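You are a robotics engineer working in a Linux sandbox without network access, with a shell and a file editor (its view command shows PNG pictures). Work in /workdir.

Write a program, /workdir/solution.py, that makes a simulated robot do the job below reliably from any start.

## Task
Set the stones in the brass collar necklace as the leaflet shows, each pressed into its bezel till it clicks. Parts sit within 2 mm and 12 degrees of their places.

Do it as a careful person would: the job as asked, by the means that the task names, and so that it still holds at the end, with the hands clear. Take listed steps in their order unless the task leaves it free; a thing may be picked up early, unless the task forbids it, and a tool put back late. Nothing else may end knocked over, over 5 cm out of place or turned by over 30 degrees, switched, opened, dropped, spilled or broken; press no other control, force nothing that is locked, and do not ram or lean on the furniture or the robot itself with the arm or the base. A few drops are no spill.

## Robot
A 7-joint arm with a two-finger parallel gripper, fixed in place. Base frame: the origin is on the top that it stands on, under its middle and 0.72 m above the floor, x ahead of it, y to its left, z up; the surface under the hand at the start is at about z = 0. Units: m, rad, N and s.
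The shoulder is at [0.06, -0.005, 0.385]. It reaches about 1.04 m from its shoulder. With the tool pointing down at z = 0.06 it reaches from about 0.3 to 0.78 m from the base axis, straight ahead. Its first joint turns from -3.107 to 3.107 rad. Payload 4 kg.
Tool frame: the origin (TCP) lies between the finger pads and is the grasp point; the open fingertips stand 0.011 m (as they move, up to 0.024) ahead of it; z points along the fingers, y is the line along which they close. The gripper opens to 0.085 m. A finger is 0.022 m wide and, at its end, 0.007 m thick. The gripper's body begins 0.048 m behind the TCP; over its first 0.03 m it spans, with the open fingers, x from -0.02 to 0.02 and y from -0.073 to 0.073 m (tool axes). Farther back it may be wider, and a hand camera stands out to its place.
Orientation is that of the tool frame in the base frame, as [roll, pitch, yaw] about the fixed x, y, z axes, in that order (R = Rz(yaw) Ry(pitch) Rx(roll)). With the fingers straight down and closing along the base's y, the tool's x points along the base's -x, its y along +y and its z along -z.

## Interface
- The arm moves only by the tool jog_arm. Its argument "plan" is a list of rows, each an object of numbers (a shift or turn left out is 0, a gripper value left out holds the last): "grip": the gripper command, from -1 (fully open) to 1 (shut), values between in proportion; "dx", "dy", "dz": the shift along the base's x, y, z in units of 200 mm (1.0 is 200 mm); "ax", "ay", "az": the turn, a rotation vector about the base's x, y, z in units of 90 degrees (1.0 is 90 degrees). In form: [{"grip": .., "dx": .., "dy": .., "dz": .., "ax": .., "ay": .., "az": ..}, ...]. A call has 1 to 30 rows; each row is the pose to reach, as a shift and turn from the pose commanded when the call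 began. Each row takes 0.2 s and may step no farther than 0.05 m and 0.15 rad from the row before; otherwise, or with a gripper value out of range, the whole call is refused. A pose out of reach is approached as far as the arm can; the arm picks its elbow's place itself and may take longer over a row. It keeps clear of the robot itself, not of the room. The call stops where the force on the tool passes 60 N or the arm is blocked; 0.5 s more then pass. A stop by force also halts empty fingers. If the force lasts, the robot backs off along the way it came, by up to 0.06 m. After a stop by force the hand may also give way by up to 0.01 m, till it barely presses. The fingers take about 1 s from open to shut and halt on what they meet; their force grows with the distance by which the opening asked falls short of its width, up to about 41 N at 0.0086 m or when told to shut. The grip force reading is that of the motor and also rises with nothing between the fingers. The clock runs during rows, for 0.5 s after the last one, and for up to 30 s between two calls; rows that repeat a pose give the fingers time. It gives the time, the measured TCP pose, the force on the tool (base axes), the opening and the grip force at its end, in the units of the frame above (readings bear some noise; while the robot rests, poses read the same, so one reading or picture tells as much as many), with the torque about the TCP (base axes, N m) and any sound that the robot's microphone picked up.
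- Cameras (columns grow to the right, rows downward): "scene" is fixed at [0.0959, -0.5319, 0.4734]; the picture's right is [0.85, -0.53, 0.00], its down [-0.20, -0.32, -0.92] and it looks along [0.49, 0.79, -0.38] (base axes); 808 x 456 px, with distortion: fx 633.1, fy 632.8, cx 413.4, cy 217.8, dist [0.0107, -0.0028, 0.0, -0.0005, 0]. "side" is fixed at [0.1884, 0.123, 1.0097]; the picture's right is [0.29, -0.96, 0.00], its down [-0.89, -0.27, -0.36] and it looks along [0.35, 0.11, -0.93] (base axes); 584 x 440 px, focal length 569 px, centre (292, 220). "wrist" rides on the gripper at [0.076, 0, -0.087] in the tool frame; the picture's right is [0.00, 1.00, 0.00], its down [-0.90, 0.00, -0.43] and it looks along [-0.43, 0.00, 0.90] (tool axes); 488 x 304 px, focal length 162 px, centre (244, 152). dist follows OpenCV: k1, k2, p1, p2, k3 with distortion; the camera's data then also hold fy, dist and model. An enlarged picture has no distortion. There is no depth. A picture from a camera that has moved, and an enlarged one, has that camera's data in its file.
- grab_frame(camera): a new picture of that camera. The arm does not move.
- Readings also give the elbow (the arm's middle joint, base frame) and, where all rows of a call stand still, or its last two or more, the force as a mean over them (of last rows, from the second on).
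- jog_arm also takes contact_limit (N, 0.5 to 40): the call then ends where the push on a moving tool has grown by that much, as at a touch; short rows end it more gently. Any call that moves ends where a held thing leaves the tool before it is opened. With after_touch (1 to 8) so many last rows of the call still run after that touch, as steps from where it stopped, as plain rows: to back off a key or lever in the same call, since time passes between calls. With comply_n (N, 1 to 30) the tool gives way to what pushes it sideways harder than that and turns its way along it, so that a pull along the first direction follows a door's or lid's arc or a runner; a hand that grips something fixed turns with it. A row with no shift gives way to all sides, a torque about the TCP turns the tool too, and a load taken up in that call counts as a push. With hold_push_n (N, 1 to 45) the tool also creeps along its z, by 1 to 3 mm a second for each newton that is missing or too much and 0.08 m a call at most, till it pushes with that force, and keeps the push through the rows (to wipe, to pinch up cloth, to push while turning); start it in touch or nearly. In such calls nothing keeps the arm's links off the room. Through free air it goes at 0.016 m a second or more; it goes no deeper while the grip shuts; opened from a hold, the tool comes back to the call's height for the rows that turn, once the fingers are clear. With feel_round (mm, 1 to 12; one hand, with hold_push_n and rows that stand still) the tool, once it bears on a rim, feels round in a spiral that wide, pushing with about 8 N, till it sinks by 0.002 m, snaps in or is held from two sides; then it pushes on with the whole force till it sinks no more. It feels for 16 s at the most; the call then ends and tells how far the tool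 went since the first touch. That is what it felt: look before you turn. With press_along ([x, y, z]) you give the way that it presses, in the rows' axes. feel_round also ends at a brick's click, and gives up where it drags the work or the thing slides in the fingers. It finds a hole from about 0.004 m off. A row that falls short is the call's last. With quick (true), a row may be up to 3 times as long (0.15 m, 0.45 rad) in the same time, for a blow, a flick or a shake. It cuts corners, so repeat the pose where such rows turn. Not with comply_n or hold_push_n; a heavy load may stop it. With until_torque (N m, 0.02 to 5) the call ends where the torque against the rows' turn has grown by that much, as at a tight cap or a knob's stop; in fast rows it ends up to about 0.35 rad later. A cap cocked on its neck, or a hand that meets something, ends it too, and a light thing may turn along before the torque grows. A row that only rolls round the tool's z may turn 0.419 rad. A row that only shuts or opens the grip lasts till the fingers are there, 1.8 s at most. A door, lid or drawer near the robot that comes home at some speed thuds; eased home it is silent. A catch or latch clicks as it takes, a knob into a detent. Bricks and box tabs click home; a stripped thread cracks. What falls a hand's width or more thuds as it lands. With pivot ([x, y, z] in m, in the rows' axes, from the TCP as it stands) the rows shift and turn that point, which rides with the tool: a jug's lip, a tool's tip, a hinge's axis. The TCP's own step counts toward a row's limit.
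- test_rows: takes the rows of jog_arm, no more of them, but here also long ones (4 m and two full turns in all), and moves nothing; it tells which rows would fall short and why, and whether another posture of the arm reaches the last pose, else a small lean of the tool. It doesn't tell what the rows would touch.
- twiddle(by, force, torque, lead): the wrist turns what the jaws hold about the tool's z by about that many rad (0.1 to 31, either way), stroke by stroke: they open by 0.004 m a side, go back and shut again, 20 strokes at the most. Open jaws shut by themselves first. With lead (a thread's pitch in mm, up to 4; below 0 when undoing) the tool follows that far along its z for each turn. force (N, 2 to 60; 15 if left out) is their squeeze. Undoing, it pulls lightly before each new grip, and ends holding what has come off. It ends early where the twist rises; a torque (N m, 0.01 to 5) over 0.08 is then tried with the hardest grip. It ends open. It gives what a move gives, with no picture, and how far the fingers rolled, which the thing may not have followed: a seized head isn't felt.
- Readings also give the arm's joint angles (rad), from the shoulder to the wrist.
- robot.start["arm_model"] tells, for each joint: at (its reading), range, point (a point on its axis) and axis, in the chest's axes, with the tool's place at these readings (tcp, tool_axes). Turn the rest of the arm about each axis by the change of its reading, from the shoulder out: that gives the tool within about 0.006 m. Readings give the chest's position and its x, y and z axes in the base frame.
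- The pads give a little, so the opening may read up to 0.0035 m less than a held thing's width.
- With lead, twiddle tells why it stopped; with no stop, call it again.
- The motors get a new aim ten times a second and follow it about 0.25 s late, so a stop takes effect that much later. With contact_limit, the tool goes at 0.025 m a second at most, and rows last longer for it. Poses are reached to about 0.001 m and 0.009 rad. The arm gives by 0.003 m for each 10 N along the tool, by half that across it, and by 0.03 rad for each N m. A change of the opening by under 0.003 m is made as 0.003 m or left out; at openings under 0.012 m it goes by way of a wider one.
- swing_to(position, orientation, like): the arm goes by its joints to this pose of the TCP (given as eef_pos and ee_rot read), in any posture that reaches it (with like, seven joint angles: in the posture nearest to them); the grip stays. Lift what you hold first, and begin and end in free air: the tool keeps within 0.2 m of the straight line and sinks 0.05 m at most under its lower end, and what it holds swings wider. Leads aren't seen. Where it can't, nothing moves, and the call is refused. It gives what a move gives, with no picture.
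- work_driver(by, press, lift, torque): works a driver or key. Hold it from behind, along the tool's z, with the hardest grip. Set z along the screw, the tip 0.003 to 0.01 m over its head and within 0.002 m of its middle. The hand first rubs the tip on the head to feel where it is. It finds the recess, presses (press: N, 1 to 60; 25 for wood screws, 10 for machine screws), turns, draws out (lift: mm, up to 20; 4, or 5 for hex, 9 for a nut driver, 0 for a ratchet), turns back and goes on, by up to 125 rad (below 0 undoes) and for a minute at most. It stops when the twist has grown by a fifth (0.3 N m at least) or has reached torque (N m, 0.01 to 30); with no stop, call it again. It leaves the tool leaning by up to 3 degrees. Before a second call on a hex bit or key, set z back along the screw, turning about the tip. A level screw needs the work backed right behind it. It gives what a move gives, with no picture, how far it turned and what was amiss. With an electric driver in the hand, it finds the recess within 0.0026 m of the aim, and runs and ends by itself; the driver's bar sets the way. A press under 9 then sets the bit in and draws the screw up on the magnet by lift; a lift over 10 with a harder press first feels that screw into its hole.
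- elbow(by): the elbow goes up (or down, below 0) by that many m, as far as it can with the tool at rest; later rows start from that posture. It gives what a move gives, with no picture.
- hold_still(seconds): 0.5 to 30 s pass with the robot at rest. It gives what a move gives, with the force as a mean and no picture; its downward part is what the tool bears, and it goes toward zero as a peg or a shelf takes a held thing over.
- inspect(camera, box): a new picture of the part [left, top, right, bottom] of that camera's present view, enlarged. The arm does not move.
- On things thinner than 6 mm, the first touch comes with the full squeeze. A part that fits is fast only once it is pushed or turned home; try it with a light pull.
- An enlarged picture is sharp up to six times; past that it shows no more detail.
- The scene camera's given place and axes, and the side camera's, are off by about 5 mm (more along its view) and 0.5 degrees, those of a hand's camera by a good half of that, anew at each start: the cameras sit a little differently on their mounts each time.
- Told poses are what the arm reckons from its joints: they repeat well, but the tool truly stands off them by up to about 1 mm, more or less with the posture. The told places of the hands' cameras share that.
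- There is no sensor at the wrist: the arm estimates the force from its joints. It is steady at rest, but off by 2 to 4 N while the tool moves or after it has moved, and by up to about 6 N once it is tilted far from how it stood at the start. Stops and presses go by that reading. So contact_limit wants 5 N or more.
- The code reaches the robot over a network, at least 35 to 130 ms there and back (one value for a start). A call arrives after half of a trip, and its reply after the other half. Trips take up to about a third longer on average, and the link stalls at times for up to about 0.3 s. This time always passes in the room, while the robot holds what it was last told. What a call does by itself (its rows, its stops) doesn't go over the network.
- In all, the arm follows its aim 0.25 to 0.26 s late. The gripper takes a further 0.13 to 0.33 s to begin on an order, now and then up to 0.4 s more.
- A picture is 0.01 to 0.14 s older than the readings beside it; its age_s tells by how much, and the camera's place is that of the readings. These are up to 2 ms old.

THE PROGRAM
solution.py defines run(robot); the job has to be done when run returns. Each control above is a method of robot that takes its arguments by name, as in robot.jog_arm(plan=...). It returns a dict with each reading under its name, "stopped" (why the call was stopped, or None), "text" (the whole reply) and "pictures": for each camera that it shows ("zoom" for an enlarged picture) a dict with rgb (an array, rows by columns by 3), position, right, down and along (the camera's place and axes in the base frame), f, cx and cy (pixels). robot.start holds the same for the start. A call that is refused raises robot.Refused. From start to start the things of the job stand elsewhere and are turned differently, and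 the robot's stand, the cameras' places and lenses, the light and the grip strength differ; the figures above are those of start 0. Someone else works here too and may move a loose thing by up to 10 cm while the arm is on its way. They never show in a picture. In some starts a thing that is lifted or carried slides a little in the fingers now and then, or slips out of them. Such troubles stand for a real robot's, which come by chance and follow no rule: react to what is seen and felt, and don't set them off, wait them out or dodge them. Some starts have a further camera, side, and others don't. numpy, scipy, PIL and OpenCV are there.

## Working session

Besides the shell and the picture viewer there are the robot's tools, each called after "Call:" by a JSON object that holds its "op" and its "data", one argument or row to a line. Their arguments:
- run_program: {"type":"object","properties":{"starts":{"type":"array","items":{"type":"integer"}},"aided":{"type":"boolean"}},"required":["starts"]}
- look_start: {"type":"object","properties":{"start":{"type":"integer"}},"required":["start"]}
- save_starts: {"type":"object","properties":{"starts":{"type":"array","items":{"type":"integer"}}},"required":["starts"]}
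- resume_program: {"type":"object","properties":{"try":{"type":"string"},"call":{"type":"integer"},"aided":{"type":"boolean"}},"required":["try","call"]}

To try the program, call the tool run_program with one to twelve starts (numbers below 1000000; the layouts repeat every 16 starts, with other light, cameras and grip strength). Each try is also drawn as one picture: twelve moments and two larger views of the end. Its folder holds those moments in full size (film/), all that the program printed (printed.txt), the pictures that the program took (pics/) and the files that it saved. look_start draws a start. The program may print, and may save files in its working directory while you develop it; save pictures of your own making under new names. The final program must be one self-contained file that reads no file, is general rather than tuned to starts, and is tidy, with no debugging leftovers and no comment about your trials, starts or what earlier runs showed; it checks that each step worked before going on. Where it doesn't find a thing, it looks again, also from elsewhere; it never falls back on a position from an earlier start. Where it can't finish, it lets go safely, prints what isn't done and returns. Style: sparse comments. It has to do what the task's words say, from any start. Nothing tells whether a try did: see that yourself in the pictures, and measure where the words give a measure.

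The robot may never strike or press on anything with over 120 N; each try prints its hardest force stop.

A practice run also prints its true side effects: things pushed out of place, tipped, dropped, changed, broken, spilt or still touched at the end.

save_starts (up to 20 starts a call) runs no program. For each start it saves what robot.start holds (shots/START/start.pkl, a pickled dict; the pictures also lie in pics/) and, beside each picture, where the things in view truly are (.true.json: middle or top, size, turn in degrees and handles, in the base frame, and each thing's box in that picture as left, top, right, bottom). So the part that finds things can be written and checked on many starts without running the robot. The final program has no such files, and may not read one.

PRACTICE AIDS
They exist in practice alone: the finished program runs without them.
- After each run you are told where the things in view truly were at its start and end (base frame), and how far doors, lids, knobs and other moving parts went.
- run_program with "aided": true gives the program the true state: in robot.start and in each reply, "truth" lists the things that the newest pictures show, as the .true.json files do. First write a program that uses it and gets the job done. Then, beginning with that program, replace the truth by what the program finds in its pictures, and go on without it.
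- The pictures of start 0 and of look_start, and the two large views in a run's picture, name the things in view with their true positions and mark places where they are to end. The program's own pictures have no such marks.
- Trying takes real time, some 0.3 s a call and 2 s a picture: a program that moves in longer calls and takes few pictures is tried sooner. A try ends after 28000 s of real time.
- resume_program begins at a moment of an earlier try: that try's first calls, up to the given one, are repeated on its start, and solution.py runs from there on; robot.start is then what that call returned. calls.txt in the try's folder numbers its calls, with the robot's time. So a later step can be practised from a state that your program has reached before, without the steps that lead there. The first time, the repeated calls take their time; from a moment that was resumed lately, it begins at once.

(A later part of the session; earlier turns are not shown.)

Call:
{"op": "run_program", "data": {
  "starts": [32,33,34,35,36,37,38,39,40,41,42,43]
}}

```text
start 32: the program ran to its end; ended at 698 s after 617 calls; force stops 0; side effects: none; picture: runs/030_start32/film.png
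truly, at the start (base frame, m): red round stone middle [0.581, 0.309, 0.034], turned -135.0 degrees; white round stone middle [0.418, 0.062, 0.034], turned -135.0 degrees; red round stone middle [0.337, 0.065, 0.034], turned -135.0 degrees; white round stone middle [0.704, 0.263, 0.034], turned -135.0 degrees; red round stone middle [0.662, 0.305, 0.034], turned -135.0 degrees; white round stone middle [0.658, 0.387, 0.034], turned -135.0 degrees; red round stone middle [0.421, -0.02, 0.034], turned -135.0 degrees; teal oval stone middle [0.298, 0.026, 0.034], turned -135.0 degrees; blue square stone middle [0.379, 0.023, 0.034], turned -135.0 degrees; teal oval stone middle [0.619, 0.348, 0.034], turned -135.0 degrees; blue square stone middle [0.743, 0.302, 0.034], turned -135.0 degrees; teal oval stone middle [0.701, 0.344, 0.034], turned -135.0 degrees; orange drop stone middle [0.375, 0.104, 0.034], turned -135.0 degrees; green drop stone middle [0.623, 0.267, 0.034], turned -135.0 degrees; orange drop stone middle [0.34, -0.016, 0.034], turned -135.0 degrees; brass collar middle [0.551, 0.134, 0.027], turned -135.0 degrees
truly, at the end (base frame, m): red round stone middle [0.602, 0.178, 0.031], turned -164.0 degrees; white round stone middle [0.531, 0.155, 0.031], turned -75.0 degrees; red round stone middle [0.508, 0.084, 0.031], turned -180.0 degrees; white round stone middle [0.576, 0.178, 0.031], turned -90.0 degrees; red round stone middle [0.552, 0.17, 0.031], turned -120.0 degrees; white round stone middle [0.508, 0.11, 0.031], turned -135.0 degrees; red round stone middle [0.516, 0.134, 0.031], turned -105.0 degrees; teal oval stone middle [0.478, 0.115, 0.031], turned -135.0 degrees; blue square stone middle [0.489, 0.148, 0.031], turned -135.0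 degrees; teal oval stone middle [0.572, 0.208, 0.031], turned -135.0 degrees; blue square stone middle [0.538, 0.197, 0.031], turned 134.0 degrees; teal oval stone middle [0.51, 0.176, 0.031], turned -135.0 degrees; orange drop stone middle [0.514, 0.221, 0.031], turned -136.0 degrees; green drop stone middle [0.487, 0.2, 0.031], turned -135.0 degrees; orange drop stone middle [0.465, 0.172, 0.031], turned -136.0 degrees; brass collar middle [0.552, 0.134, 0.027], turned -135.0 degrees
15 of 15 stones clicked home.

start 33: the program ran to its end; ended at 900 s after 742 calls; force stops 0; side effects: none; picture: runs/030_start33/film.png
truly, at the start (base frame, m): red round stone middle [0.545, 0.274, 0.034], turned -135.0 degrees; white round stone middle [0.383, 0.026, 0.034], turned -135.0 degrees; red round stone middle [0.301, 0.03, 0.034], turned -135.0 degrees; white round stone middle [0.669, 0.228, 0.034], turned -135.0 degrees; red round stone middle [0.627, 0.27, 0.034], turned -135.0 degrees; white round stone middle [0.623, 0.351, 0.034], turned -135.0 degrees; red round stone middle [0.386, -0.055, 0.034], turned -135.0 degrees; teal oval stone middle [0.262, -0.009, 0.034], turned -135.0 degrees; blue square stone middle [0.344, -0.013, 0.034], turned -135.0 degrees; teal oval stone middle [0.584, 0.312, 0.034], turned -135.0 degrees; blue square stone middle [0.708, 0.266, 0.034], turned -135.0 degrees; teal oval stone middle [0.665, 0.309, 0.034], turned -135.0 degrees; orange drop stone middle [0.34, 0.069, 0.034], turned -135.0 degrees; green drop stone middle [0.588, 0.231, 0.034], turned -135.0 degrees; orange drop stone middle [0.305, -0.052, 0.034], turned -135.0 degrees; brass collar middle [0.516, 0.098, 0.027], turned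 -135.0 degrees
truly, at the end (base frame, m): red round stone middle [0.566, 0.143, 0.031], turned -164.0 degrees; white round stone middle [0.495, 0.12, 0.031], turned -75.0 degrees; red round stone middle [0.472, 0.049, 0.031], turned -119.0 degrees; white round stone middle [0.54, 0.143, 0.031], turned -75.0 degrees; red round stone middle [0.516, 0.135, 0.031], turned -136.0 degrees; white round stone middle [0.472, 0.074, 0.031], turned -148.0 degrees; red round stone middle [0.48, 0.099, 0.031], turned -103.0 degrees; teal oval stone middle [0.442, 0.079, 0.031], turned -135.0 degrees; blue square stone middle [0.453, 0.112, 0.031], turned -45.0 degrees; teal oval stone middle [0.535, 0.172, 0.031], turned -134.0 degrees; blue square stone middle [0.502, 0.161, 0.031], turned -135.0 degrees; teal oval stone middle [0.474, 0.141, 0.031], turned -135.0 degrees; orange drop stone middle [0.478, 0.186, 0.031], turned -135.0 degrees; green drop stone middle [0.45, 0.164, 0.031], turned -135.0 degrees; orange drop stone middle [0.429, 0.136, 0.031], turned -135.0 degrees; brass collar middle [0.516, 0.098, 0.027], turned -135.0 degrees
15 of 15 stones clicked home.

start 34: the program ran to its end; ended at 766 s after 658 calls; force stops 0; side effects: none; picture: runs/030_start34/film.png
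truly, at the start (base frame, m): red round stone middle [0.581, 0.38, 0.034], turned -135.0 degrees; white round stone middle [0.418, 0.132, 0.034], turned -135.0 degrees; red round stone middle [0.337, 0.136, 0.034], turned -135.0 degrees; white round stone middle [0.704, 0.334, 0.034], turned -135.0 degrees; red round stone middle [0.662, 0.376, 0.034], turned -135.0 degrees; white round stone middle [0.658, 0.457, 0.034], turned -135.0 degrees; red round stone middle [0.421, 0.051, 0.034], turned -135.0 degrees; teal oval stone middle [0.298, 0.097, 0.034], turned -135.0 degrees; blue square stone middle [0.379, 0.093, 0.034], turned -135.0 degrees; teal oval stone middle [0.62, 0.418, 0.034], turned -135.0 degrees; blue square stone middle [0.743, 0.372, 0.034], turned -135.0 degrees; teal oval stone middle [0.701, 0.415, 0.034], turned -135.0 degrees; orange drop stone middle [0.376, 0.175, 0.034], turned -135.0 degrees; green drop stone middle [0.623, 0.337, 0.034], turned -135.0 degrees; orange drop stone middle [0.34, 0.054, 0.034], turned -135.0 degrees; brass collar middle [0.551, 0.204, 0.027], turned -135.0 degrees
truly, at the end (base frame, m): red round stone middle [0.602, 0.249, 0.031], turned -135.0 degrees; white round stone middle [0.531, 0.226, 0.031], turned -90.0 degrees; red round stone middle [0.507, 0.156, 0.031], turned 180.0 degrees; white round stone middle [0.576, 0.249, 0.031], turned -106.0 degrees; red round stone middle [0.551, 0.241, 0.031], turned -121.0 degrees; white round stone middle [0.507, 0.181, 0.031], turned -135.0 degrees; red round stone middle [0.515, 0.206, 0.031], turned -105.0 degrees; teal oval stone middle [0.478, 0.186, 0.031], turned -135.0 degrees; blue square stone middle [0.489, 0.219, 0.031], turned -135.0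 degrees; teal oval stone middle [0.571, 0.279, 0.031], turned -135.0 degrees; blue square stone middle [0.538, 0.268, 0.031], turned -45.0 degrees; teal oval stone middle [0.509, 0.248, 0.031], turned 45.0 degrees; orange drop stone middle [0.514, 0.293, 0.031], turned -135.0 degrees; green drop stone middle [0.486, 0.271, 0.031], turned -135.0 degrees; orange drop stone middle [0.464, 0.243, 0.031], turned -135.0 degrees; brass collar middle [0.552, 0.205, 0.027], turned -135.0 degrees
15 of 15 stones clicked home.

start 35: the program ran to its end; ended at 894 s after 731 calls; force stops 0; side effects: none; picture: runs/030_start35/film.png
truly, at the start (base frame, m): red round stone middle [0.142, 0.529, 0.034], turned -90.0 degrees; white round stone middle [0.202, 0.239, 0.034], turned -90.0 degrees; red round stone middle [0.142, 0.184, 0.034], turned -90.0 degrees; white round stone middle [0.262, 0.584, 0.034], turned -90.0 degrees; red round stone middle [0.202, 0.584, 0.034], turned -90.0 degrees; white round stone middle [0.142, 0.639, 0.034], turned -90.0 degrees; red round stone middle [0.262, 0.184, 0.034], turned -90.0 degrees; teal oval stone middle [0.142, 0.129, 0.034], turned -90.0 degrees; blue square stone middle [0.202, 0.184, 0.034], turned -90.0 degrees; teal oval stone middle [0.142, 0.584, 0.034], turned -90.0 degrees; blue square stone middle [0.262, 0.639, 0.034], turned -90.0 degrees; teal oval stone middle [0.202, 0.639, 0.034], turned -90.0 degrees; orange drop stone middle [0.142, 0.239, 0.034], turned -90.0 degrees; green drop stone middle [0.202, 0.529, 0.034], turned -90.0 degrees; orange drop stone middle [0.202, 0.129, 0.034], turned -90.0 degrees; collar necklace leaflet middle [0.522, 0.384, 0.133], turned -90.0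 degrees
truly, at the end (base frame, m): red round stone middle [0.249, 0.451, 0.031], turned -60.0 degrees; white round stone middle [0.215, 0.385, 0.031], turned -151.0 degrees; red round stone middle [0.249, 0.319, 0.031], turned 180.0 degrees; white round stone middle [0.231, 0.433, 0.031], turned -75.0 degrees; red round stone middle [0.219, 0.41, 0.031], turned -75.0 degrees; white round stone middle [0.231, 0.337, 0.031], turned -105.0 degrees; red round stone middle [0.219, 0.36, 0.031], turned -105.0 degrees; teal oval stone middle [0.207, 0.319, 0.031], turned -90.0 degrees; blue square stone middle [0.191, 0.35, 0.031], turned -90.0 degrees; teal oval stone middle [0.206, 0.451, 0.031], turned -90.0 degrees; blue square stone middle [0.191, 0.42, 0.031], turned -90.0 degrees; teal oval stone middle [0.185, 0.385, 0.031], turned -90.0 degrees; orange drop stone middle [0.156, 0.42, 0.031], turned -90.0 degrees; green drop stone middle [0.152, 0.385, 0.031], turned -90.0 degrees; orange drop stone middle [0.156, 0.35, 0.031], turned -90.0 degrees; brass collar middle [0.245, 0.385, 0.027], turned -90.0 degrees
15 of 15 stones clicked home.

start 36: the program ran to its end; ended at 666 s after 592 calls; force stops 0; side effects: none; picture: runs/030_start36/film.png
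truly, at the start (base frame, m): red round stone middle [0.581, 0.309, 0.034], turned -135.0 degrees; white round stone middle [0.418, 0.062, 0.034], turned -135.0 degrees; red round stone middle [0.337, 0.065, 0.034], turned -135.0 degrees; white round stone middle [0.704, 0.263, 0.034], turned -135.0 degrees; red round stone middle [0.662, 0.305, 0.034], turned -135.0 degrees; white round stone middle [0.658, 0.387, 0.034], turned -135.0 degrees; red round stone middle [0.421, -0.02, 0.034], turned -135.0 degrees; teal oval stone middle [0.298, 0.026, 0.034], turned -135.0 degrees; blue square stone middle [0.379, 0.023, 0.034], turned -135.0 degrees; teal oval stone middle [0.619, 0.348, 0.034], turned -135.0 degrees; blue square stone middle [0.743, 0.302, 0.034], turned -135.0 degrees; teal oval stone middle [0.701, 0.344, 0.034], turned -135.0 degrees; orange drop stone middle [0.375, 0.104, 0.034], turned -135.0 degrees; green drop stone middle [0.623, 0.267, 0.034], turned -135.0 degrees; orange drop stone middle [0.34, -0.016, 0.034], turned -135.0 degrees; brass collar middle [0.551, 0.134, 0.027], turned -135.0 degrees
truly, at the end (base frame, m): red round stone middle [0.602, 0.178, 0.031], turned -104.0 degrees; white round stone middle [0.531, 0.155, 0.031], turned -75.0 degrees; red round stone middle [0.508, 0.084, 0.031], turned 180.0 degrees; white round stone middle [0.576, 0.178, 0.031], turned -120.0 degrees; red round stone middle [0.552, 0.17, 0.031], turned -135.0 degrees; white round stone middle [0.508, 0.11, 0.031], turned -135.0 degrees; red round stone middle [0.516, 0.134, 0.031], turned -105.0 degrees; teal oval stone middle [0.478, 0.115, 0.031], turned -135.0 degrees; blue square stone middle [0.489, 0.148, 0.031], turned -135.0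 degrees; teal oval stone middle [0.571, 0.208, 0.031], turned -136.0 degrees; blue square stone middle [0.538, 0.197, 0.031], turned 135.0 degrees; teal oval stone middle [0.51, 0.176, 0.031], turned -134.0 degrees; orange drop stone middle [0.514, 0.222, 0.031], turned -135.0 degrees; green drop stone middle [0.486, 0.2, 0.031], turned -135.0 degrees; orange drop stone middle [0.465, 0.172, 0.031], turned -134.0 degrees; brass collar middle [0.552, 0.134, 0.027], turned -135.0 degrees
15 of 15 stones clicked home.

start 37: the program ran to its end; ended at 853 s after 667 calls; force stops 0; side effects: none; picture: runs/030_start37/film.png
truly, at the start (base frame, m): red round stone middle [0.474, 0.344, 0.034], turned -135.0 degrees; white round stone middle [0.312, 0.097, 0.034], turned -135.0 degrees; red round stone middle [0.231, 0.1, 0.034], turned -135.0 degrees; white round stone middle [0.598, 0.298, 0.034], turned -135.0 degrees; red round stone middle [0.556, 0.341, 0.034], turned -135.0 degrees; white round stone middle [0.552, 0.422, 0.034], turned -135.0 degrees; red round stone middle [0.315, 0.016, 0.034], turned -135.0 degrees; teal oval stone middle [0.192, 0.062, 0.034], turned -135.0 degrees; blue square stone middle [0.273, 0.058, 0.034], turned -135.0 degrees; teal oval stone middle [0.513, 0.383, 0.034], turned -135.0 degrees; blue square stone middle [0.637, 0.337, 0.034], turned -135.0 degrees; teal oval stone middle [0.595, 0.38, 0.034], turned -135.0 degrees; orange drop stone middle [0.269, 0.139, 0.034], turned -135.0 degrees; green drop stone middle [0.517, 0.302, 0.034], turned -135.0 degrees; orange drop stone middle [0.234, 0.019, 0.034], turned -135.0 degrees; brass collar middle [0.445, 0.169, 0.027], turned -135.0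 degrees
truly, at the end (base frame, m): red round stone middle [0.495, 0.214, 0.031], turned -137.0 degrees; white round stone middle [0.424, 0.191, 0.031], turned 164.0 degrees; red round stone middle [0.401, 0.12, 0.031], turned -120.0 degrees; white round stone middle [0.469, 0.214, 0.031], turned -164.0 degrees; red round stone middle [0.445, 0.206, 0.031], turned -136.0 degrees; white round stone middle [0.401, 0.146, 0.031], turned -151.0 degrees; red round stone middle [0.409, 0.17, 0.031], turned -119.0 degrees; teal oval stone middle [0.372, 0.151, 0.031], turned -135.0 degrees; blue square stone middle [0.382, 0.184, 0.031], turned -46.0 degrees; teal oval stone middle [0.465, 0.244, 0.031], turned -135.0 degrees; blue square stone middle [0.431, 0.233, 0.031], turned -135.0 degrees; teal oval stone middle [0.403, 0.212, 0.031], turned -136.0 degrees; orange drop stone middle [0.408, 0.257, 0.031], turned -135.0 degrees; green drop stone middle [0.38, 0.236, 0.031], turned -136.0 degrees; orange drop stone middle [0.358, 0.208, 0.031], turned -134.0 degrees; brass collar middle [0.446, 0.17, 0.027], turned -135.0 degrees
15 of 15 stones clicked home.

start 38: the program ran to its end; ended at 1858 s after 1485 calls; force stops 0; side effects: none; picture: runs/030_start38/film.png
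truly, at the start (base frame, m): red round stone middle [0.51, 0.238, 0.034], turned -135.0 degrees; white round stone middle [0.347, -0.009, 0.034], turned -135.0 degrees; red round stone middle [0.266, -0.006, 0.034], turned -135.0 degrees; white round stone middle [0.634, 0.192, 0.034], turned -135.0 degrees; red round stone middle [0.591, 0.235, 0.034], turned -135.0 degrees; white round stone middle [0.588, 0.316, 0.034], turned -135.0 degrees; red round stone middle [0.351, -0.091, 0.034], turned -135.0 degrees; teal oval stone middle [0.227, -0.045, 0.034], turned -135.0 degrees; blue square stone middle [0.308, -0.048, 0.034], turned -135.0 degrees; teal oval stone middle [0.549, 0.277, 0.034], turned -135.0 degrees; blue square stone middle [0.673, 0.231, 0.034], turned -135.0 degrees; teal oval stone middle [0.63, 0.274, 0.034], turned -135.0 degrees; orange drop stone middle [0.305, 0.033, 0.034], turned -135.0 degrees; green drop stone middle [0.552, 0.196, 0.034], turned -135.0 degrees; orange drop stone middle [0.269, -0.087, 0.034], turned -135.0 degrees; brass collar middle [0.48, 0.063, 0.027], turned -135.0 degrees
truly, at the end (base frame, m): red round stone middle [0.53, 0.108, 0.031], turned -165.0 degrees; white round stone middle [0.46, 0.085, 0.031], turned -22.0 degrees; red round stone middle [0.437, 0.014, 0.031], turned -89.0 degrees; white round stone middle [0.505, 0.108, 0.031], turned -75.0 degrees; red round stone middle [0.48, 0.1, 0.031], turned -136.0 degrees; white round stone middle [0.437, 0.04, 0.031], turned -117.0 degrees; red round stone middle [0.445, 0.064, 0.031], turned -120.0 degrees; teal oval stone middle [0.407, 0.045, 0.031], turned -135.0 degrees; blue square stone middle [0.418, 0.078, 0.031], turned -45.0 degrees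; teal oval stone middle [0.5, 0.138, 0.031], turned -136.0 degrees; blue square stone middle [0.467, 0.127, 0.031], turned -135.0 degrees; teal oval stone middle [0.438, 0.106, 0.031], turned -135.0 degrees; orange drop stone middle [0.443, 0.151, 0.031], turned -135.0 degrees; green drop stone middle [0.415, 0.13, 0.031], turned -135.0 degrees; orange drop stone middle [0.508, 0.036, 0.03], turned -135.0 degrees; brass collar middle [0.481, 0.064, 0.027], turned -135.0 degrees
Stopped: a step of the leaflet could not be finished
Not done: the orange drop stone at +35 mm is not set.
14 of 15 stones clicked home.

start 39: the program ran to its end; ended at 810 s after 648 calls; force stops 0; side effects: none; picture: runs/030_start39/film.png
truly, at the start (base frame, m): red round stone middle [0.545, 0.344, 0.034], turned -135.0 degrees; white round stone middle [0.383, 0.097, 0.034], turned -135.0 degrees; red round stone middle [0.301, 0.1, 0.034], turned -135.0 degrees; white round stone middle [0.669, 0.298, 0.034], turned -135.0 degrees; red round stone middle [0.627, 0.341, 0.034], turned -135.0 degrees; white round stone middle [0.623, 0.422, 0.034], turned -135.0 degrees; red round stone middle [0.386, 0.015, 0.034], turned -135.0 degrees; teal oval stone middle [0.262, 0.061, 0.034], turned -135.0 degrees; blue square stone middle [0.344, 0.058, 0.034], turned -135.0 degrees; teal oval stone middle [0.584, 0.383, 0.034], turned -135.0 degrees; blue square stone middle [0.708, 0.337, 0.034], turned -135.0 degrees; teal oval stone middle [0.665, 0.38, 0.034], turned -135.0 degrees; orange drop stone middle [0.34, 0.139, 0.034], turned -135.0 degrees; green drop stone middle [0.588, 0.302, 0.034], turned -135.0 degrees; orange drop stone middle [0.305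, 0.019, 0.034], turned -135.0 degrees; collar necklace leaflet middle [0.733, 0.0, 0.133], turned -136.0 degrees
truly, at the end (base frame, m): red round stone middle [0.566, 0.213, 0.031], turned -105.0 degrees; white round stone middle [0.495, 0.191, 0.031], turned -75.0 degrees; red round stone middle [0.472, 0.12, 0.031], turned -106.0 degrees; white round stone middle [0.541, 0.214, 0.031], turned -121.0 degrees; red round stone middle [0.516, 0.206, 0.031], turned -120.0 degrees; white round stone middle [0.472, 0.146, 0.031], turned -135.0 degrees; red round stone middle [0.48, 0.17, 0.031], turned -60.0 degrees; teal oval stone middle [0.443, 0.15, 0.031], turned -134.0 degrees; blue square stone middle [0.454, 0.184, 0.031], turned -135.0 degrees; teal oval stone middle [0.536, 0.243, 0.031], turned -137.0 degrees; blue square stone middle [0.503, 0.232, 0.031], turned 135.0 degrees; teal oval stone middle [0.474, 0.212, 0.031], turned -136.0 degrees; orange drop stone middle [0.479, 0.257, 0.031], turned -135.0 degrees; green drop stone middle [0.451, 0.235, 0.031], turned -135.0 degrees; orange drop stone middle [0.429, 0.207, 0.031], turned -135.0 degrees; brass collar middle [0.517, 0.169, 0.027], turned -135.0 degrees
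15 of 15 stones clicked home.

start 40: the program ran to its end; ended at 1634 s after 1067 calls; force stops 0; side effects: none; picture: runs/030_start40/film.png
truly, at the start (base frame, m): red round stone middle [0.142, 0.529, 0.034], turned -90.0 degrees; white round stone middle [0.202, 0.239, 0.034], turned -90.0 degrees; red round stone middle [0.142, 0.184, 0.034], turned -90.0 degrees; white round stone middle [0.262, 0.584, 0.034], turned -90.0 degrees; red round stone middle [0.202, 0.584, 0.034], turned -90.0 degrees; white round stone middle [0.142, 0.639, 0.034], turned -90.0 degrees; red round stone middle [0.262, 0.184, 0.034], turned -90.0 degrees; teal oval stone middle [0.142, 0.129, 0.034], turned -90.0 degrees; blue square stone middle [0.202, 0.184, 0.034], turned -90.0 degrees; teal oval stone middle [0.142, 0.584, 0.034], turned -90.0 degrees; blue square stone middle [0.262, 0.639, 0.034], turned -90.0 degrees; teal oval stone middle [0.202, 0.639, 0.034], turned -90.0 degrees; orange drop stone middle [0.142, 0.239, 0.034], turned -90.0 degrees; green drop stone middle [0.202, 0.529, 0.034], turned -90.0 degrees; orange drop stone middle [0.202, 0.129, 0.034], turned -90.0 degrees; collar necklace leaflet middle [0.518, 0.4, 0.133], turned -90.0 degrees
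truly, at the end (base frame, m): red round stone middle [0.249, 0.451, 0.031], turned -60.0 degrees; white round stone middle [0.215, 0.385, 0.031], turned 15.0 degrees; red round stone middle [0.089, 0.207, 0.006], turned 58.0 degrees; white round stone middle [0.231, 0.433, 0.031], turned -75.0 degrees; red round stone middle [0.219, 0.41, 0.031], turned -91.0 degrees; white round stone middle [0.231, 0.337, 0.031], turned -104.0 degrees; red round stone middle [0.219, 0.359, 0.031], turned -75.0 degrees; teal oval stone middle [0.14, 0.129, 0.034], turned -89.0 degrees; blue square stone middle [0.202, 0.184, 0.034], turned -90.0 degrees; teal oval stone middle [0.142, 0.584, 0.034], turned -90.0 degrees; blue square stone middle [0.262, 0.639, 0.034], turned -90.0 degrees; teal oval stone middle [0.202, 0.639, 0.034], turned -90.0 degrees; orange drop stone middle [0.142, 0.239, 0.034], turned -90.0 degrees; green drop stone middle [0.202, 0.529, 0.034], turned -90.0 degrees; orange drop stone middle [0.203, 0.129, 0.034], turned -89.0 degrees; brass collar middle [0.245, 0.385, 0.027], turned -90.0 degrees
Stopped: a step of the leaflet could not be finished
Not done: the red round stone at +66 mm is not set.
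Not done: the teal oval stone at -66 mm is not set.
Not done: the blue square stone at -34 mm is not set.
Not done: the teal oval stone at +0 mm is not set.
Not done: the blue square stone at +34 mm is not set.
Not done: the teal oval stone at +66 mm is not set.
Not done: the orange drop stone at -35 mm is not set.
Not done: the green drop stone at +0 mm is not set.
Not done: the orange drop stone at +35 mm is not set.
6 of 15 stones clicked home.

start 41: the program ran to its end; ended at 931 s after 767 calls; force stops 0; side effects: none; picture: runs/030_start41/film.png
truly, at the start (base frame, m): red round stone middle [0.545, 0.344, 0.034], turned -135.0 degrees; white round stone middle [0.383, 0.097, 0.034], turned -135.0 degrees; red round stone middle [0.301, 0.1, 0.034], turned -135.0 degrees; white round stone middle [0.669, 0.298, 0.034], turned -135.0 degrees; red round stone middle [0.627, 0.341, 0.034], turned -135.0 degrees; white round stone middle [0.623, 0.422, 0.034], turned -135.0 degrees; red round stone middle [0.386, 0.015, 0.034], turned -135.0 degrees; teal oval stone middle [0.262, 0.061, 0.034], turned -135.0 degrees; blue square stone middle [0.344, 0.058, 0.034], turned -135.0 degrees; teal oval stone middle [0.584, 0.383, 0.034], turned -135.0 degrees; blue square stone middle [0.708, 0.337, 0.034], turned -135.0 degrees; teal oval stone middle [0.665, 0.38, 0.034], turned -135.0 degrees; orange drop stone middle [0.34, 0.139, 0.034], turned -135.0 degrees; green drop stone middle [0.588, 0.302, 0.034], turned -135.0 degrees; orange drop stone middle [0.305, 0.019, 0.034], turned -135.0 degrees; brass collar middle [0.516, 0.169, 0.027], turned -135.0 degrees
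truly, at the end (base frame, m): red round stone middle [0.566, 0.214, 0.031], turned -104.0 degrees; white round stone middle [0.495, 0.191, 0.031], turned -75.0 degrees; red round stone middle [0.472, 0.12, 0.031], turned -107.0 degrees; white round stone middle [0.541, 0.214, 0.031], turned -120.0 degrees; red round stone middle [0.516, 0.206, 0.031], turned -118.0 degrees; white round stone middle [0.472, 0.146, 0.031], turned -134.0 degrees; red round stone middle [0.48, 0.17, 0.031], turned -60.0 degrees; teal oval stone middle [0.443, 0.15, 0.031], turned -135.0 degrees; blue square stone middle [0.454, 0.184, 0.031], turned -135.0 degrees; teal oval stone middle [0.536, 0.243, 0.031], turned -134.0 degrees; blue square stone middle [0.503, 0.232, 0.031], turned -135.0 degrees; teal oval stone middle [0.474, 0.212, 0.031], turned -136.0 degrees; orange drop stone middle [0.479, 0.257, 0.031], turned -135.0 degrees; green drop stone middle [0.451, 0.235, 0.031], turned -135.0 degrees; orange drop stone middle [0.429, 0.208, 0.031], turned -135.0 degrees; brass collar middle [0.517, 0.169, 0.027], turned -135.0 degrees
15 of 15 stones clicked home.

start 42: the program ran to its end; ended at 716 s after 601 calls; force stops 0; side effects: none; picture: runs/030_start42/film.png
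truly, at the start (base frame, m): red round stone middle [0.581, 0.309, 0.034], turned -135.0 degrees; white round stone middle [0.418, 0.062, 0.034], turned -135.0 degrees; red round stone middle [0.337, 0.065, 0.034], turned -135.0 degrees; white round stone middle [0.704, 0.263, 0.034], turned -135.0 degrees; red round stone middle [0.662, 0.305, 0.034], turned -135.0 degrees; white round stone middle [0.658, 0.387, 0.034], turned -135.0 degrees; red round stone middle [0.421, -0.02, 0.034], turned -135.0 degrees; teal oval stone middle [0.298, 0.026, 0.034], turned -135.0 degrees; blue square stone middle [0.379, 0.023, 0.034], turned -135.0 degrees; teal oval stone middle [0.619, 0.348, 0.034], turned -135.0 degrees; blue square stone middle [0.743, 0.302, 0.034], turned -135.0 degrees; teal oval stone middle [0.701, 0.344, 0.034], turned -135.0 degrees; orange drop stone middle [0.375, 0.104, 0.034], turned -135.0 degrees; green drop stone middle [0.623, 0.267, 0.034], turned -135.0 degrees; orange drop stone middle [0.34, -0.016, 0.034], turned -135.0 degrees
truly, at the end (base frame, m): red round stone middle [0.602, 0.178, 0.031], turned -105.0 degrees; white round stone middle [0.531, 0.155, 0.031], turned -75.0 degrees; red round stone middle [0.508, 0.084, 0.031], turned 180.0 degrees; white round stone middle [0.576, 0.178, 0.031], turned -120.0 degrees; red round stone middle [0.552, 0.17, 0.031], turned -136.0 degrees; white round stone middle [0.508, 0.11, 0.031], turned -135.0 degrees; red round stone middle [0.516, 0.134, 0.031], turned -105.0 degrees; teal oval stone middle [0.479, 0.114, 0.031], turned -135.0 degrees; blue square stone middle [0.489, 0.148, 0.031], turned -135.0 degrees; teal oval stone middle [0.572, 0.208, 0.031], turned -136.0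 degrees; blue square stone middle [0.538, 0.197, 0.031], turned 135.0 degrees; teal oval stone middle [0.51, 0.176, 0.031], turned -135.0 degrees; orange drop stone middle [0.514, 0.221, 0.031], turned -135.0 degrees; green drop stone middle [0.487, 0.199, 0.031], turned -135.0 degrees; orange drop stone middle [0.465, 0.172, 0.031], turned -135.0 degrees; brass collar middle [0.552, 0.134, 0.027], turned -135.0 degrees
15 of 15 stones clicked home.

start 43: the program ran to its end; ended at 726 s after 620 calls; force stops 0; side effects: none; picture: runs/030_start43/film.png
truly, at the start (base frame, m): red round stone middle [0.581, 0.309, 0.034], turned -135.0 degrees; white round stone middle [0.418, 0.061, 0.034], turned -135.0 degrees; red round stone middle [0.337, 0.065, 0.034], turned -135.0 degrees; white round stone middle [0.704, 0.263, 0.034], turned -135.0 degrees; red round stone middle [0.662, 0.305, 0.034], turned -135.0 degrees; white round stone middle [0.658, 0.387, 0.034], turned -135.0 degrees; red round stone middle [0.421, -0.02, 0.034], turned -135.0 degrees; teal oval stone middle [0.298, 0.026, 0.034], turned -135.0 degrees; blue square stone middle [0.379, 0.023, 0.034], turned -135.0 degrees; teal oval stone middle [0.619, 0.348, 0.034], turned -135.0 degrees; blue square stone middle [0.743, 0.302, 0.034], turned -135.0 degrees; teal oval stone middle [0.701, 0.344, 0.034], turned -135.0 degrees; orange drop stone middle [0.375, 0.104, 0.034], turned -135.0 degrees; green drop stone middle [0.623, 0.266, 0.034], turned -135.0 degrees; orange drop stone middle [0.34, -0.016, 0.034], turned -135.0 degrees; brass collar middle [0.551, 0.133, 0.027], turned -135.0 degrees
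truly, at the end (base frame, m): red round stone middle [0.602, 0.178, 0.031], turned -165.0 degrees; white round stone middle [0.531, 0.155, 0.031], turned -75.0 degrees; red round stone middle [0.508, 0.084, 0.031], turned -180.0 degrees; white round stone middle [0.576, 0.178, 0.031], turned -90.0 degrees; red round stone middle [0.552, 0.17, 0.031], turned -135.0 degrees; white round stone middle [0.508, 0.11, 0.031], turned -135.0 degrees; red round stone middle [0.516, 0.134, 0.031], turned -105.0 degrees; teal oval stone middle [0.479, 0.114, 0.031], turned -135.0 degrees; blue square stone middle [0.489, 0.148, 0.031], turned -135.0 degrees; teal oval stone middle [0.572, 0.208, 0.031], turned -135.0 degrees; blue square stone middle [0.538, 0.197, 0.031], turned 135.0 degrees; teal oval stone middle [0.51, 0.176, 0.031], turned -136.0 degrees; orange drop stone middle [0.514, 0.221, 0.031], turned -135.0 degrees; green drop stone middle [0.487, 0.199, 0.031], turned -135.0 degrees; orange drop stone middle [0.465, 0.172, 0.031], turned -135.0 degrees; brass collar middle [0.553, 0.134, 0.027], turned -135.0 degrees
15 of 15 stones clicked home.
```

```bash
cd /workdir; python3 tmp/story.py runs/030_start* | grep -v ": | G OK$" | cut -c1-900
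```

```text
===== runs/030_start32
60 red [-66.2 4.2]: | G miss miss OK
316 teal [-65.7 -38.1]: | ex1 G OK
369 blue [-34.5 -53.9]: | g(0.1>0.1) pd | G OK
425 teal [ 0. -59.5]: | g(0.1>0.1) pd | G OK
516 teal [ 65.7 -38.1]: | g(-0.3>-0.3) pd | G OK
===== runs/030_start33
63 red [-66.2 4.2]: | G top OK
115 white [-48.1 -13.9]: | G top OK
166 red [-25.3 -25.5]: | G top OK
216 white [ 0. -29.5]: | G top OK
266 red [ 25.3 -25.5]: | G top OK
317 white [ 48.1 -13.9]: | G top OK
373 red [66.2 4.2]: | g(-0.3>-0.3) pd | G top OK
494 blue [-34.5 -53.9]: | gone2 | gone s1 | ex0 G top OK
616 blue [ 34.5 -53.9]: | G top OK
668 teal [ 65.7 -38.1]: | g(-0.5>-0.5) pd | G OK
805 orange [ 35. -88.]: | g(-0.3>-0.3) pd | ex1 G OK
===== runs/030_start34
96 white [-48.1 -13.9]: | g(0.1>0.1) pd | G OK
258 white [ 48.1 -13.9]: | g(0.1>0.1) pd | G OK
397 blue [-34.5 -53.9]: | g(0.3>0.3) pd | G OK
458 teal [ 0. -59.5]: | g(-0.5>-0.5) pd | G OK
568 teal [ 65.7 -38.1]: | g(-0.3>-0.3) pd | G OK
633 orange [-35. -88.]: | gone s1 | ex1 G OK
===== runs/030_start35
 s10
314 red [66.2 4.2]: | ex175 g(-0.8>0.9) pd | ex90 g(-0.1>1.0) pd | ex0 G OK
570 blue [ 34.5 -53.9]: | g(-0.3>-0.3) pd | G OK
630 teal [ 65.7 -38.1]: | g(-0.6>-0.6) pd | G OK
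694 orange [-35. -88.]: | ex7 g(-0.8>-0.8) pd | G OK
807 orange [ 35. -88.]: | gone s1 | ex0 g(-0.5>-0.5) pd | G OK
===== runs/030_start36
341 blue [-34.5 -53.9]: | g(0.1>0.1) pd | G OK
401 teal [ 0. -59.5]: | g(0.1>0.1) pd | G OK
493 teal [ 65.7 -38.1]: | g(-0.3>-0.3) pd | G OK
===== runs/030_start37
65 red [-66.2 4.2]: | G TF LOST s1 | ex4 G OK
244 red [ 25.3 -25.5]: | g(-0.3>-0.3) pd | G OK
342 red [66.2 4.2]: | g(-0.3>-0.3) pd | G OK
524 blue [ 34.5 -53.9]: | g(-0.3>-0.3) pd | G OK
588 teal [ 65.7 -38.1]: | g(-0.6>-0.6) pd | G OK
654 orange [-35. -88.]: | gone s1 | ex0 G OK
754 orange [ 35. -88.]: | g(-0.5>-0.5) pd | ex1 G OK
===== runs/030_start38
269 red [66.2 4.2]: | g(-0.3>-0.3) pd | G OK
464 blue [ 34.5 -53.9]: | g(-0.3>-0.3) pd | G LOST s1 | ex1 G OK
562 teal [ 65.7 -38.1]: | g(-0.5>-0.5) pd | G OK
634 orange [-35. -88.]: | g(-0.3>-0.3) pd | ex179 g(-0.6>1.0) s1 | ex2 G OK
777 orange [ 35. -88.]: | g(-0.3>-0.3) pd | g(0.0>0.0) pd | g(0.0>0.0) pd | g(0.0>0.0) pd | g(0.0>0.0) pd | g(0.0>0.0) pd | g(0.0>0.0) pd | g(0.0>0.0) pd | g(0.0>0.0) pd | ex1 g(0.0>0.0) pd | g(0.0>0.0) pd | g(0.0>0.0) pd | g(0.0>0.0) pd | g(0.0>0.0) pd | ex2 g(0.0>0.0) pd | ex3 g(0.0>0.0) pd | g(0.0>0.0) pd | ex1 g(0.0>0.0) pd | g(0.0>0.0) pd | ex1 g(0.0>0.0) pd | g(0.0>0.0) pd | g(0.0>0.0) pd | g(0.0>0.0) pd | ex2 g(0.0>0.0) pd | g(0.0>0.0) pd | ex2 g(0.0>0.0) pd | g(0.0>0.0) pd | g(0.0>0.0) pd | g(0.0>0.0) pd | g(0.0>0.0) pd | g(0.0>0.0) pd | g(0.0>0.0) pd | g(0.0>0.0) pd | ex2 g(0.0>0.0) pd | g(0.0>0.0) pd | ex1 g(0.0>0.0) pd | g(0.0>0.0) pd | g(0.0>0.0) pd | g(0.0>0.0) pd | g(0.0>0.0) pd | g(0.0>0.0) pd | g(0.0>0.0) pd | ex2 g(0.0>0.0) pd | g(0.0>0.0) pd | ex1 g(0.0>0.0) pd
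===== runs/030_start39
288 red [66.2 4.2]: | g(-0.1>-0.1) pd | G OK
398 blue [-34.5 -53.9]: | g(0.1>0.1) pd | G OK
536 teal [ 65.7 -38.1]: | g(-0.5>-0.5) pd | G OK
615 orange [-35. -88.]: | G pd | G OK
726 orange [ 35. -88.]: | g(-0.3>-0.3) pd | ex1 G OK
===== runs/030_start40
 s10
314 red [66.2 4.2]: | ex173 g(-0.8>0.9) s1 TF s1 | ex167 g(-0.8>0.7) w6.5/15 LOST s1 | TF TF TF TF TF notop gone s1 TF TF TF TF TF s1 TF TF TF TF TF s19 | ex168 g(-0.5>1.0) w10.0/15 pd | gone s8 | ex90 g(0.9>-0.6) w7.5/16 LOST s1 | ex90 g(0.9>-0.6) w7.3/16 LOST s1 | ex90 nog | ex90 nog | ex90 nog | ex90 nog | ex90 nog | ex90 nog | ex93 nog | ex90 nog | ex90 nog | ex90 nog | ex91 nog | ex90 nog | ex91 nog | ex90 nog | ex90 nog | ex90 nog | ex90 nog | ex90 nog | ex90 nog | ex90 nog | ex90 g(0.9>-0.6) w6.5/16 LOST s70
===== runs/030_start41
64 red [-66.2 4.2]: | G top OK
123 white [-48.1 -13.9]: | G top OK
178 red [-25.3 -25.5]: | G top OK
234 white [ 0. -29.5]: | G top OK
291 red [ 25.3 -25.5]: | G top OK
343 white [ 48.1 -13.9]: | G top OK
394 red [66.2 4.2]: | g(-0.1>-0.1) pd | G top OK
471 teal [-65.7 -38.1]: | G top OK
534 blue [-34.5 -53.9]: | g(-0.1>-0.1) pd | G OK
644 blue [ 34.5 -53.9]: | G top OK
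703 teal [ 65.7 -38.1]: | | ex2 g(-0.5>-0.5) pd | G OK
863 orange [ 35. -88.]: | g(-0.3>-0.3) pd | G OK
===== runs/030_start42
369 blue [-34.5 -53.9]: | g(0.1>0.1) pd | G OK
430 teal [ 0. -59.5]: | g(0.1>0.1) pd | G OK
523 teal [ 65.7 -38.1]: | g(-0.3>-0.3) pd | G OK
===== runs/030_start43
358 blue [-34.5 -53.9]: | g(0.1>0.1) pd | G OK
416 teal [ 0. -59.5]: | g(0.1>0.1) pd | G OK
508 teal [ 65.7 -38.1]: | g(-0.3>-0.3) pd | G OK
580 orange [-35. -88.]: | G pd | G OK
```

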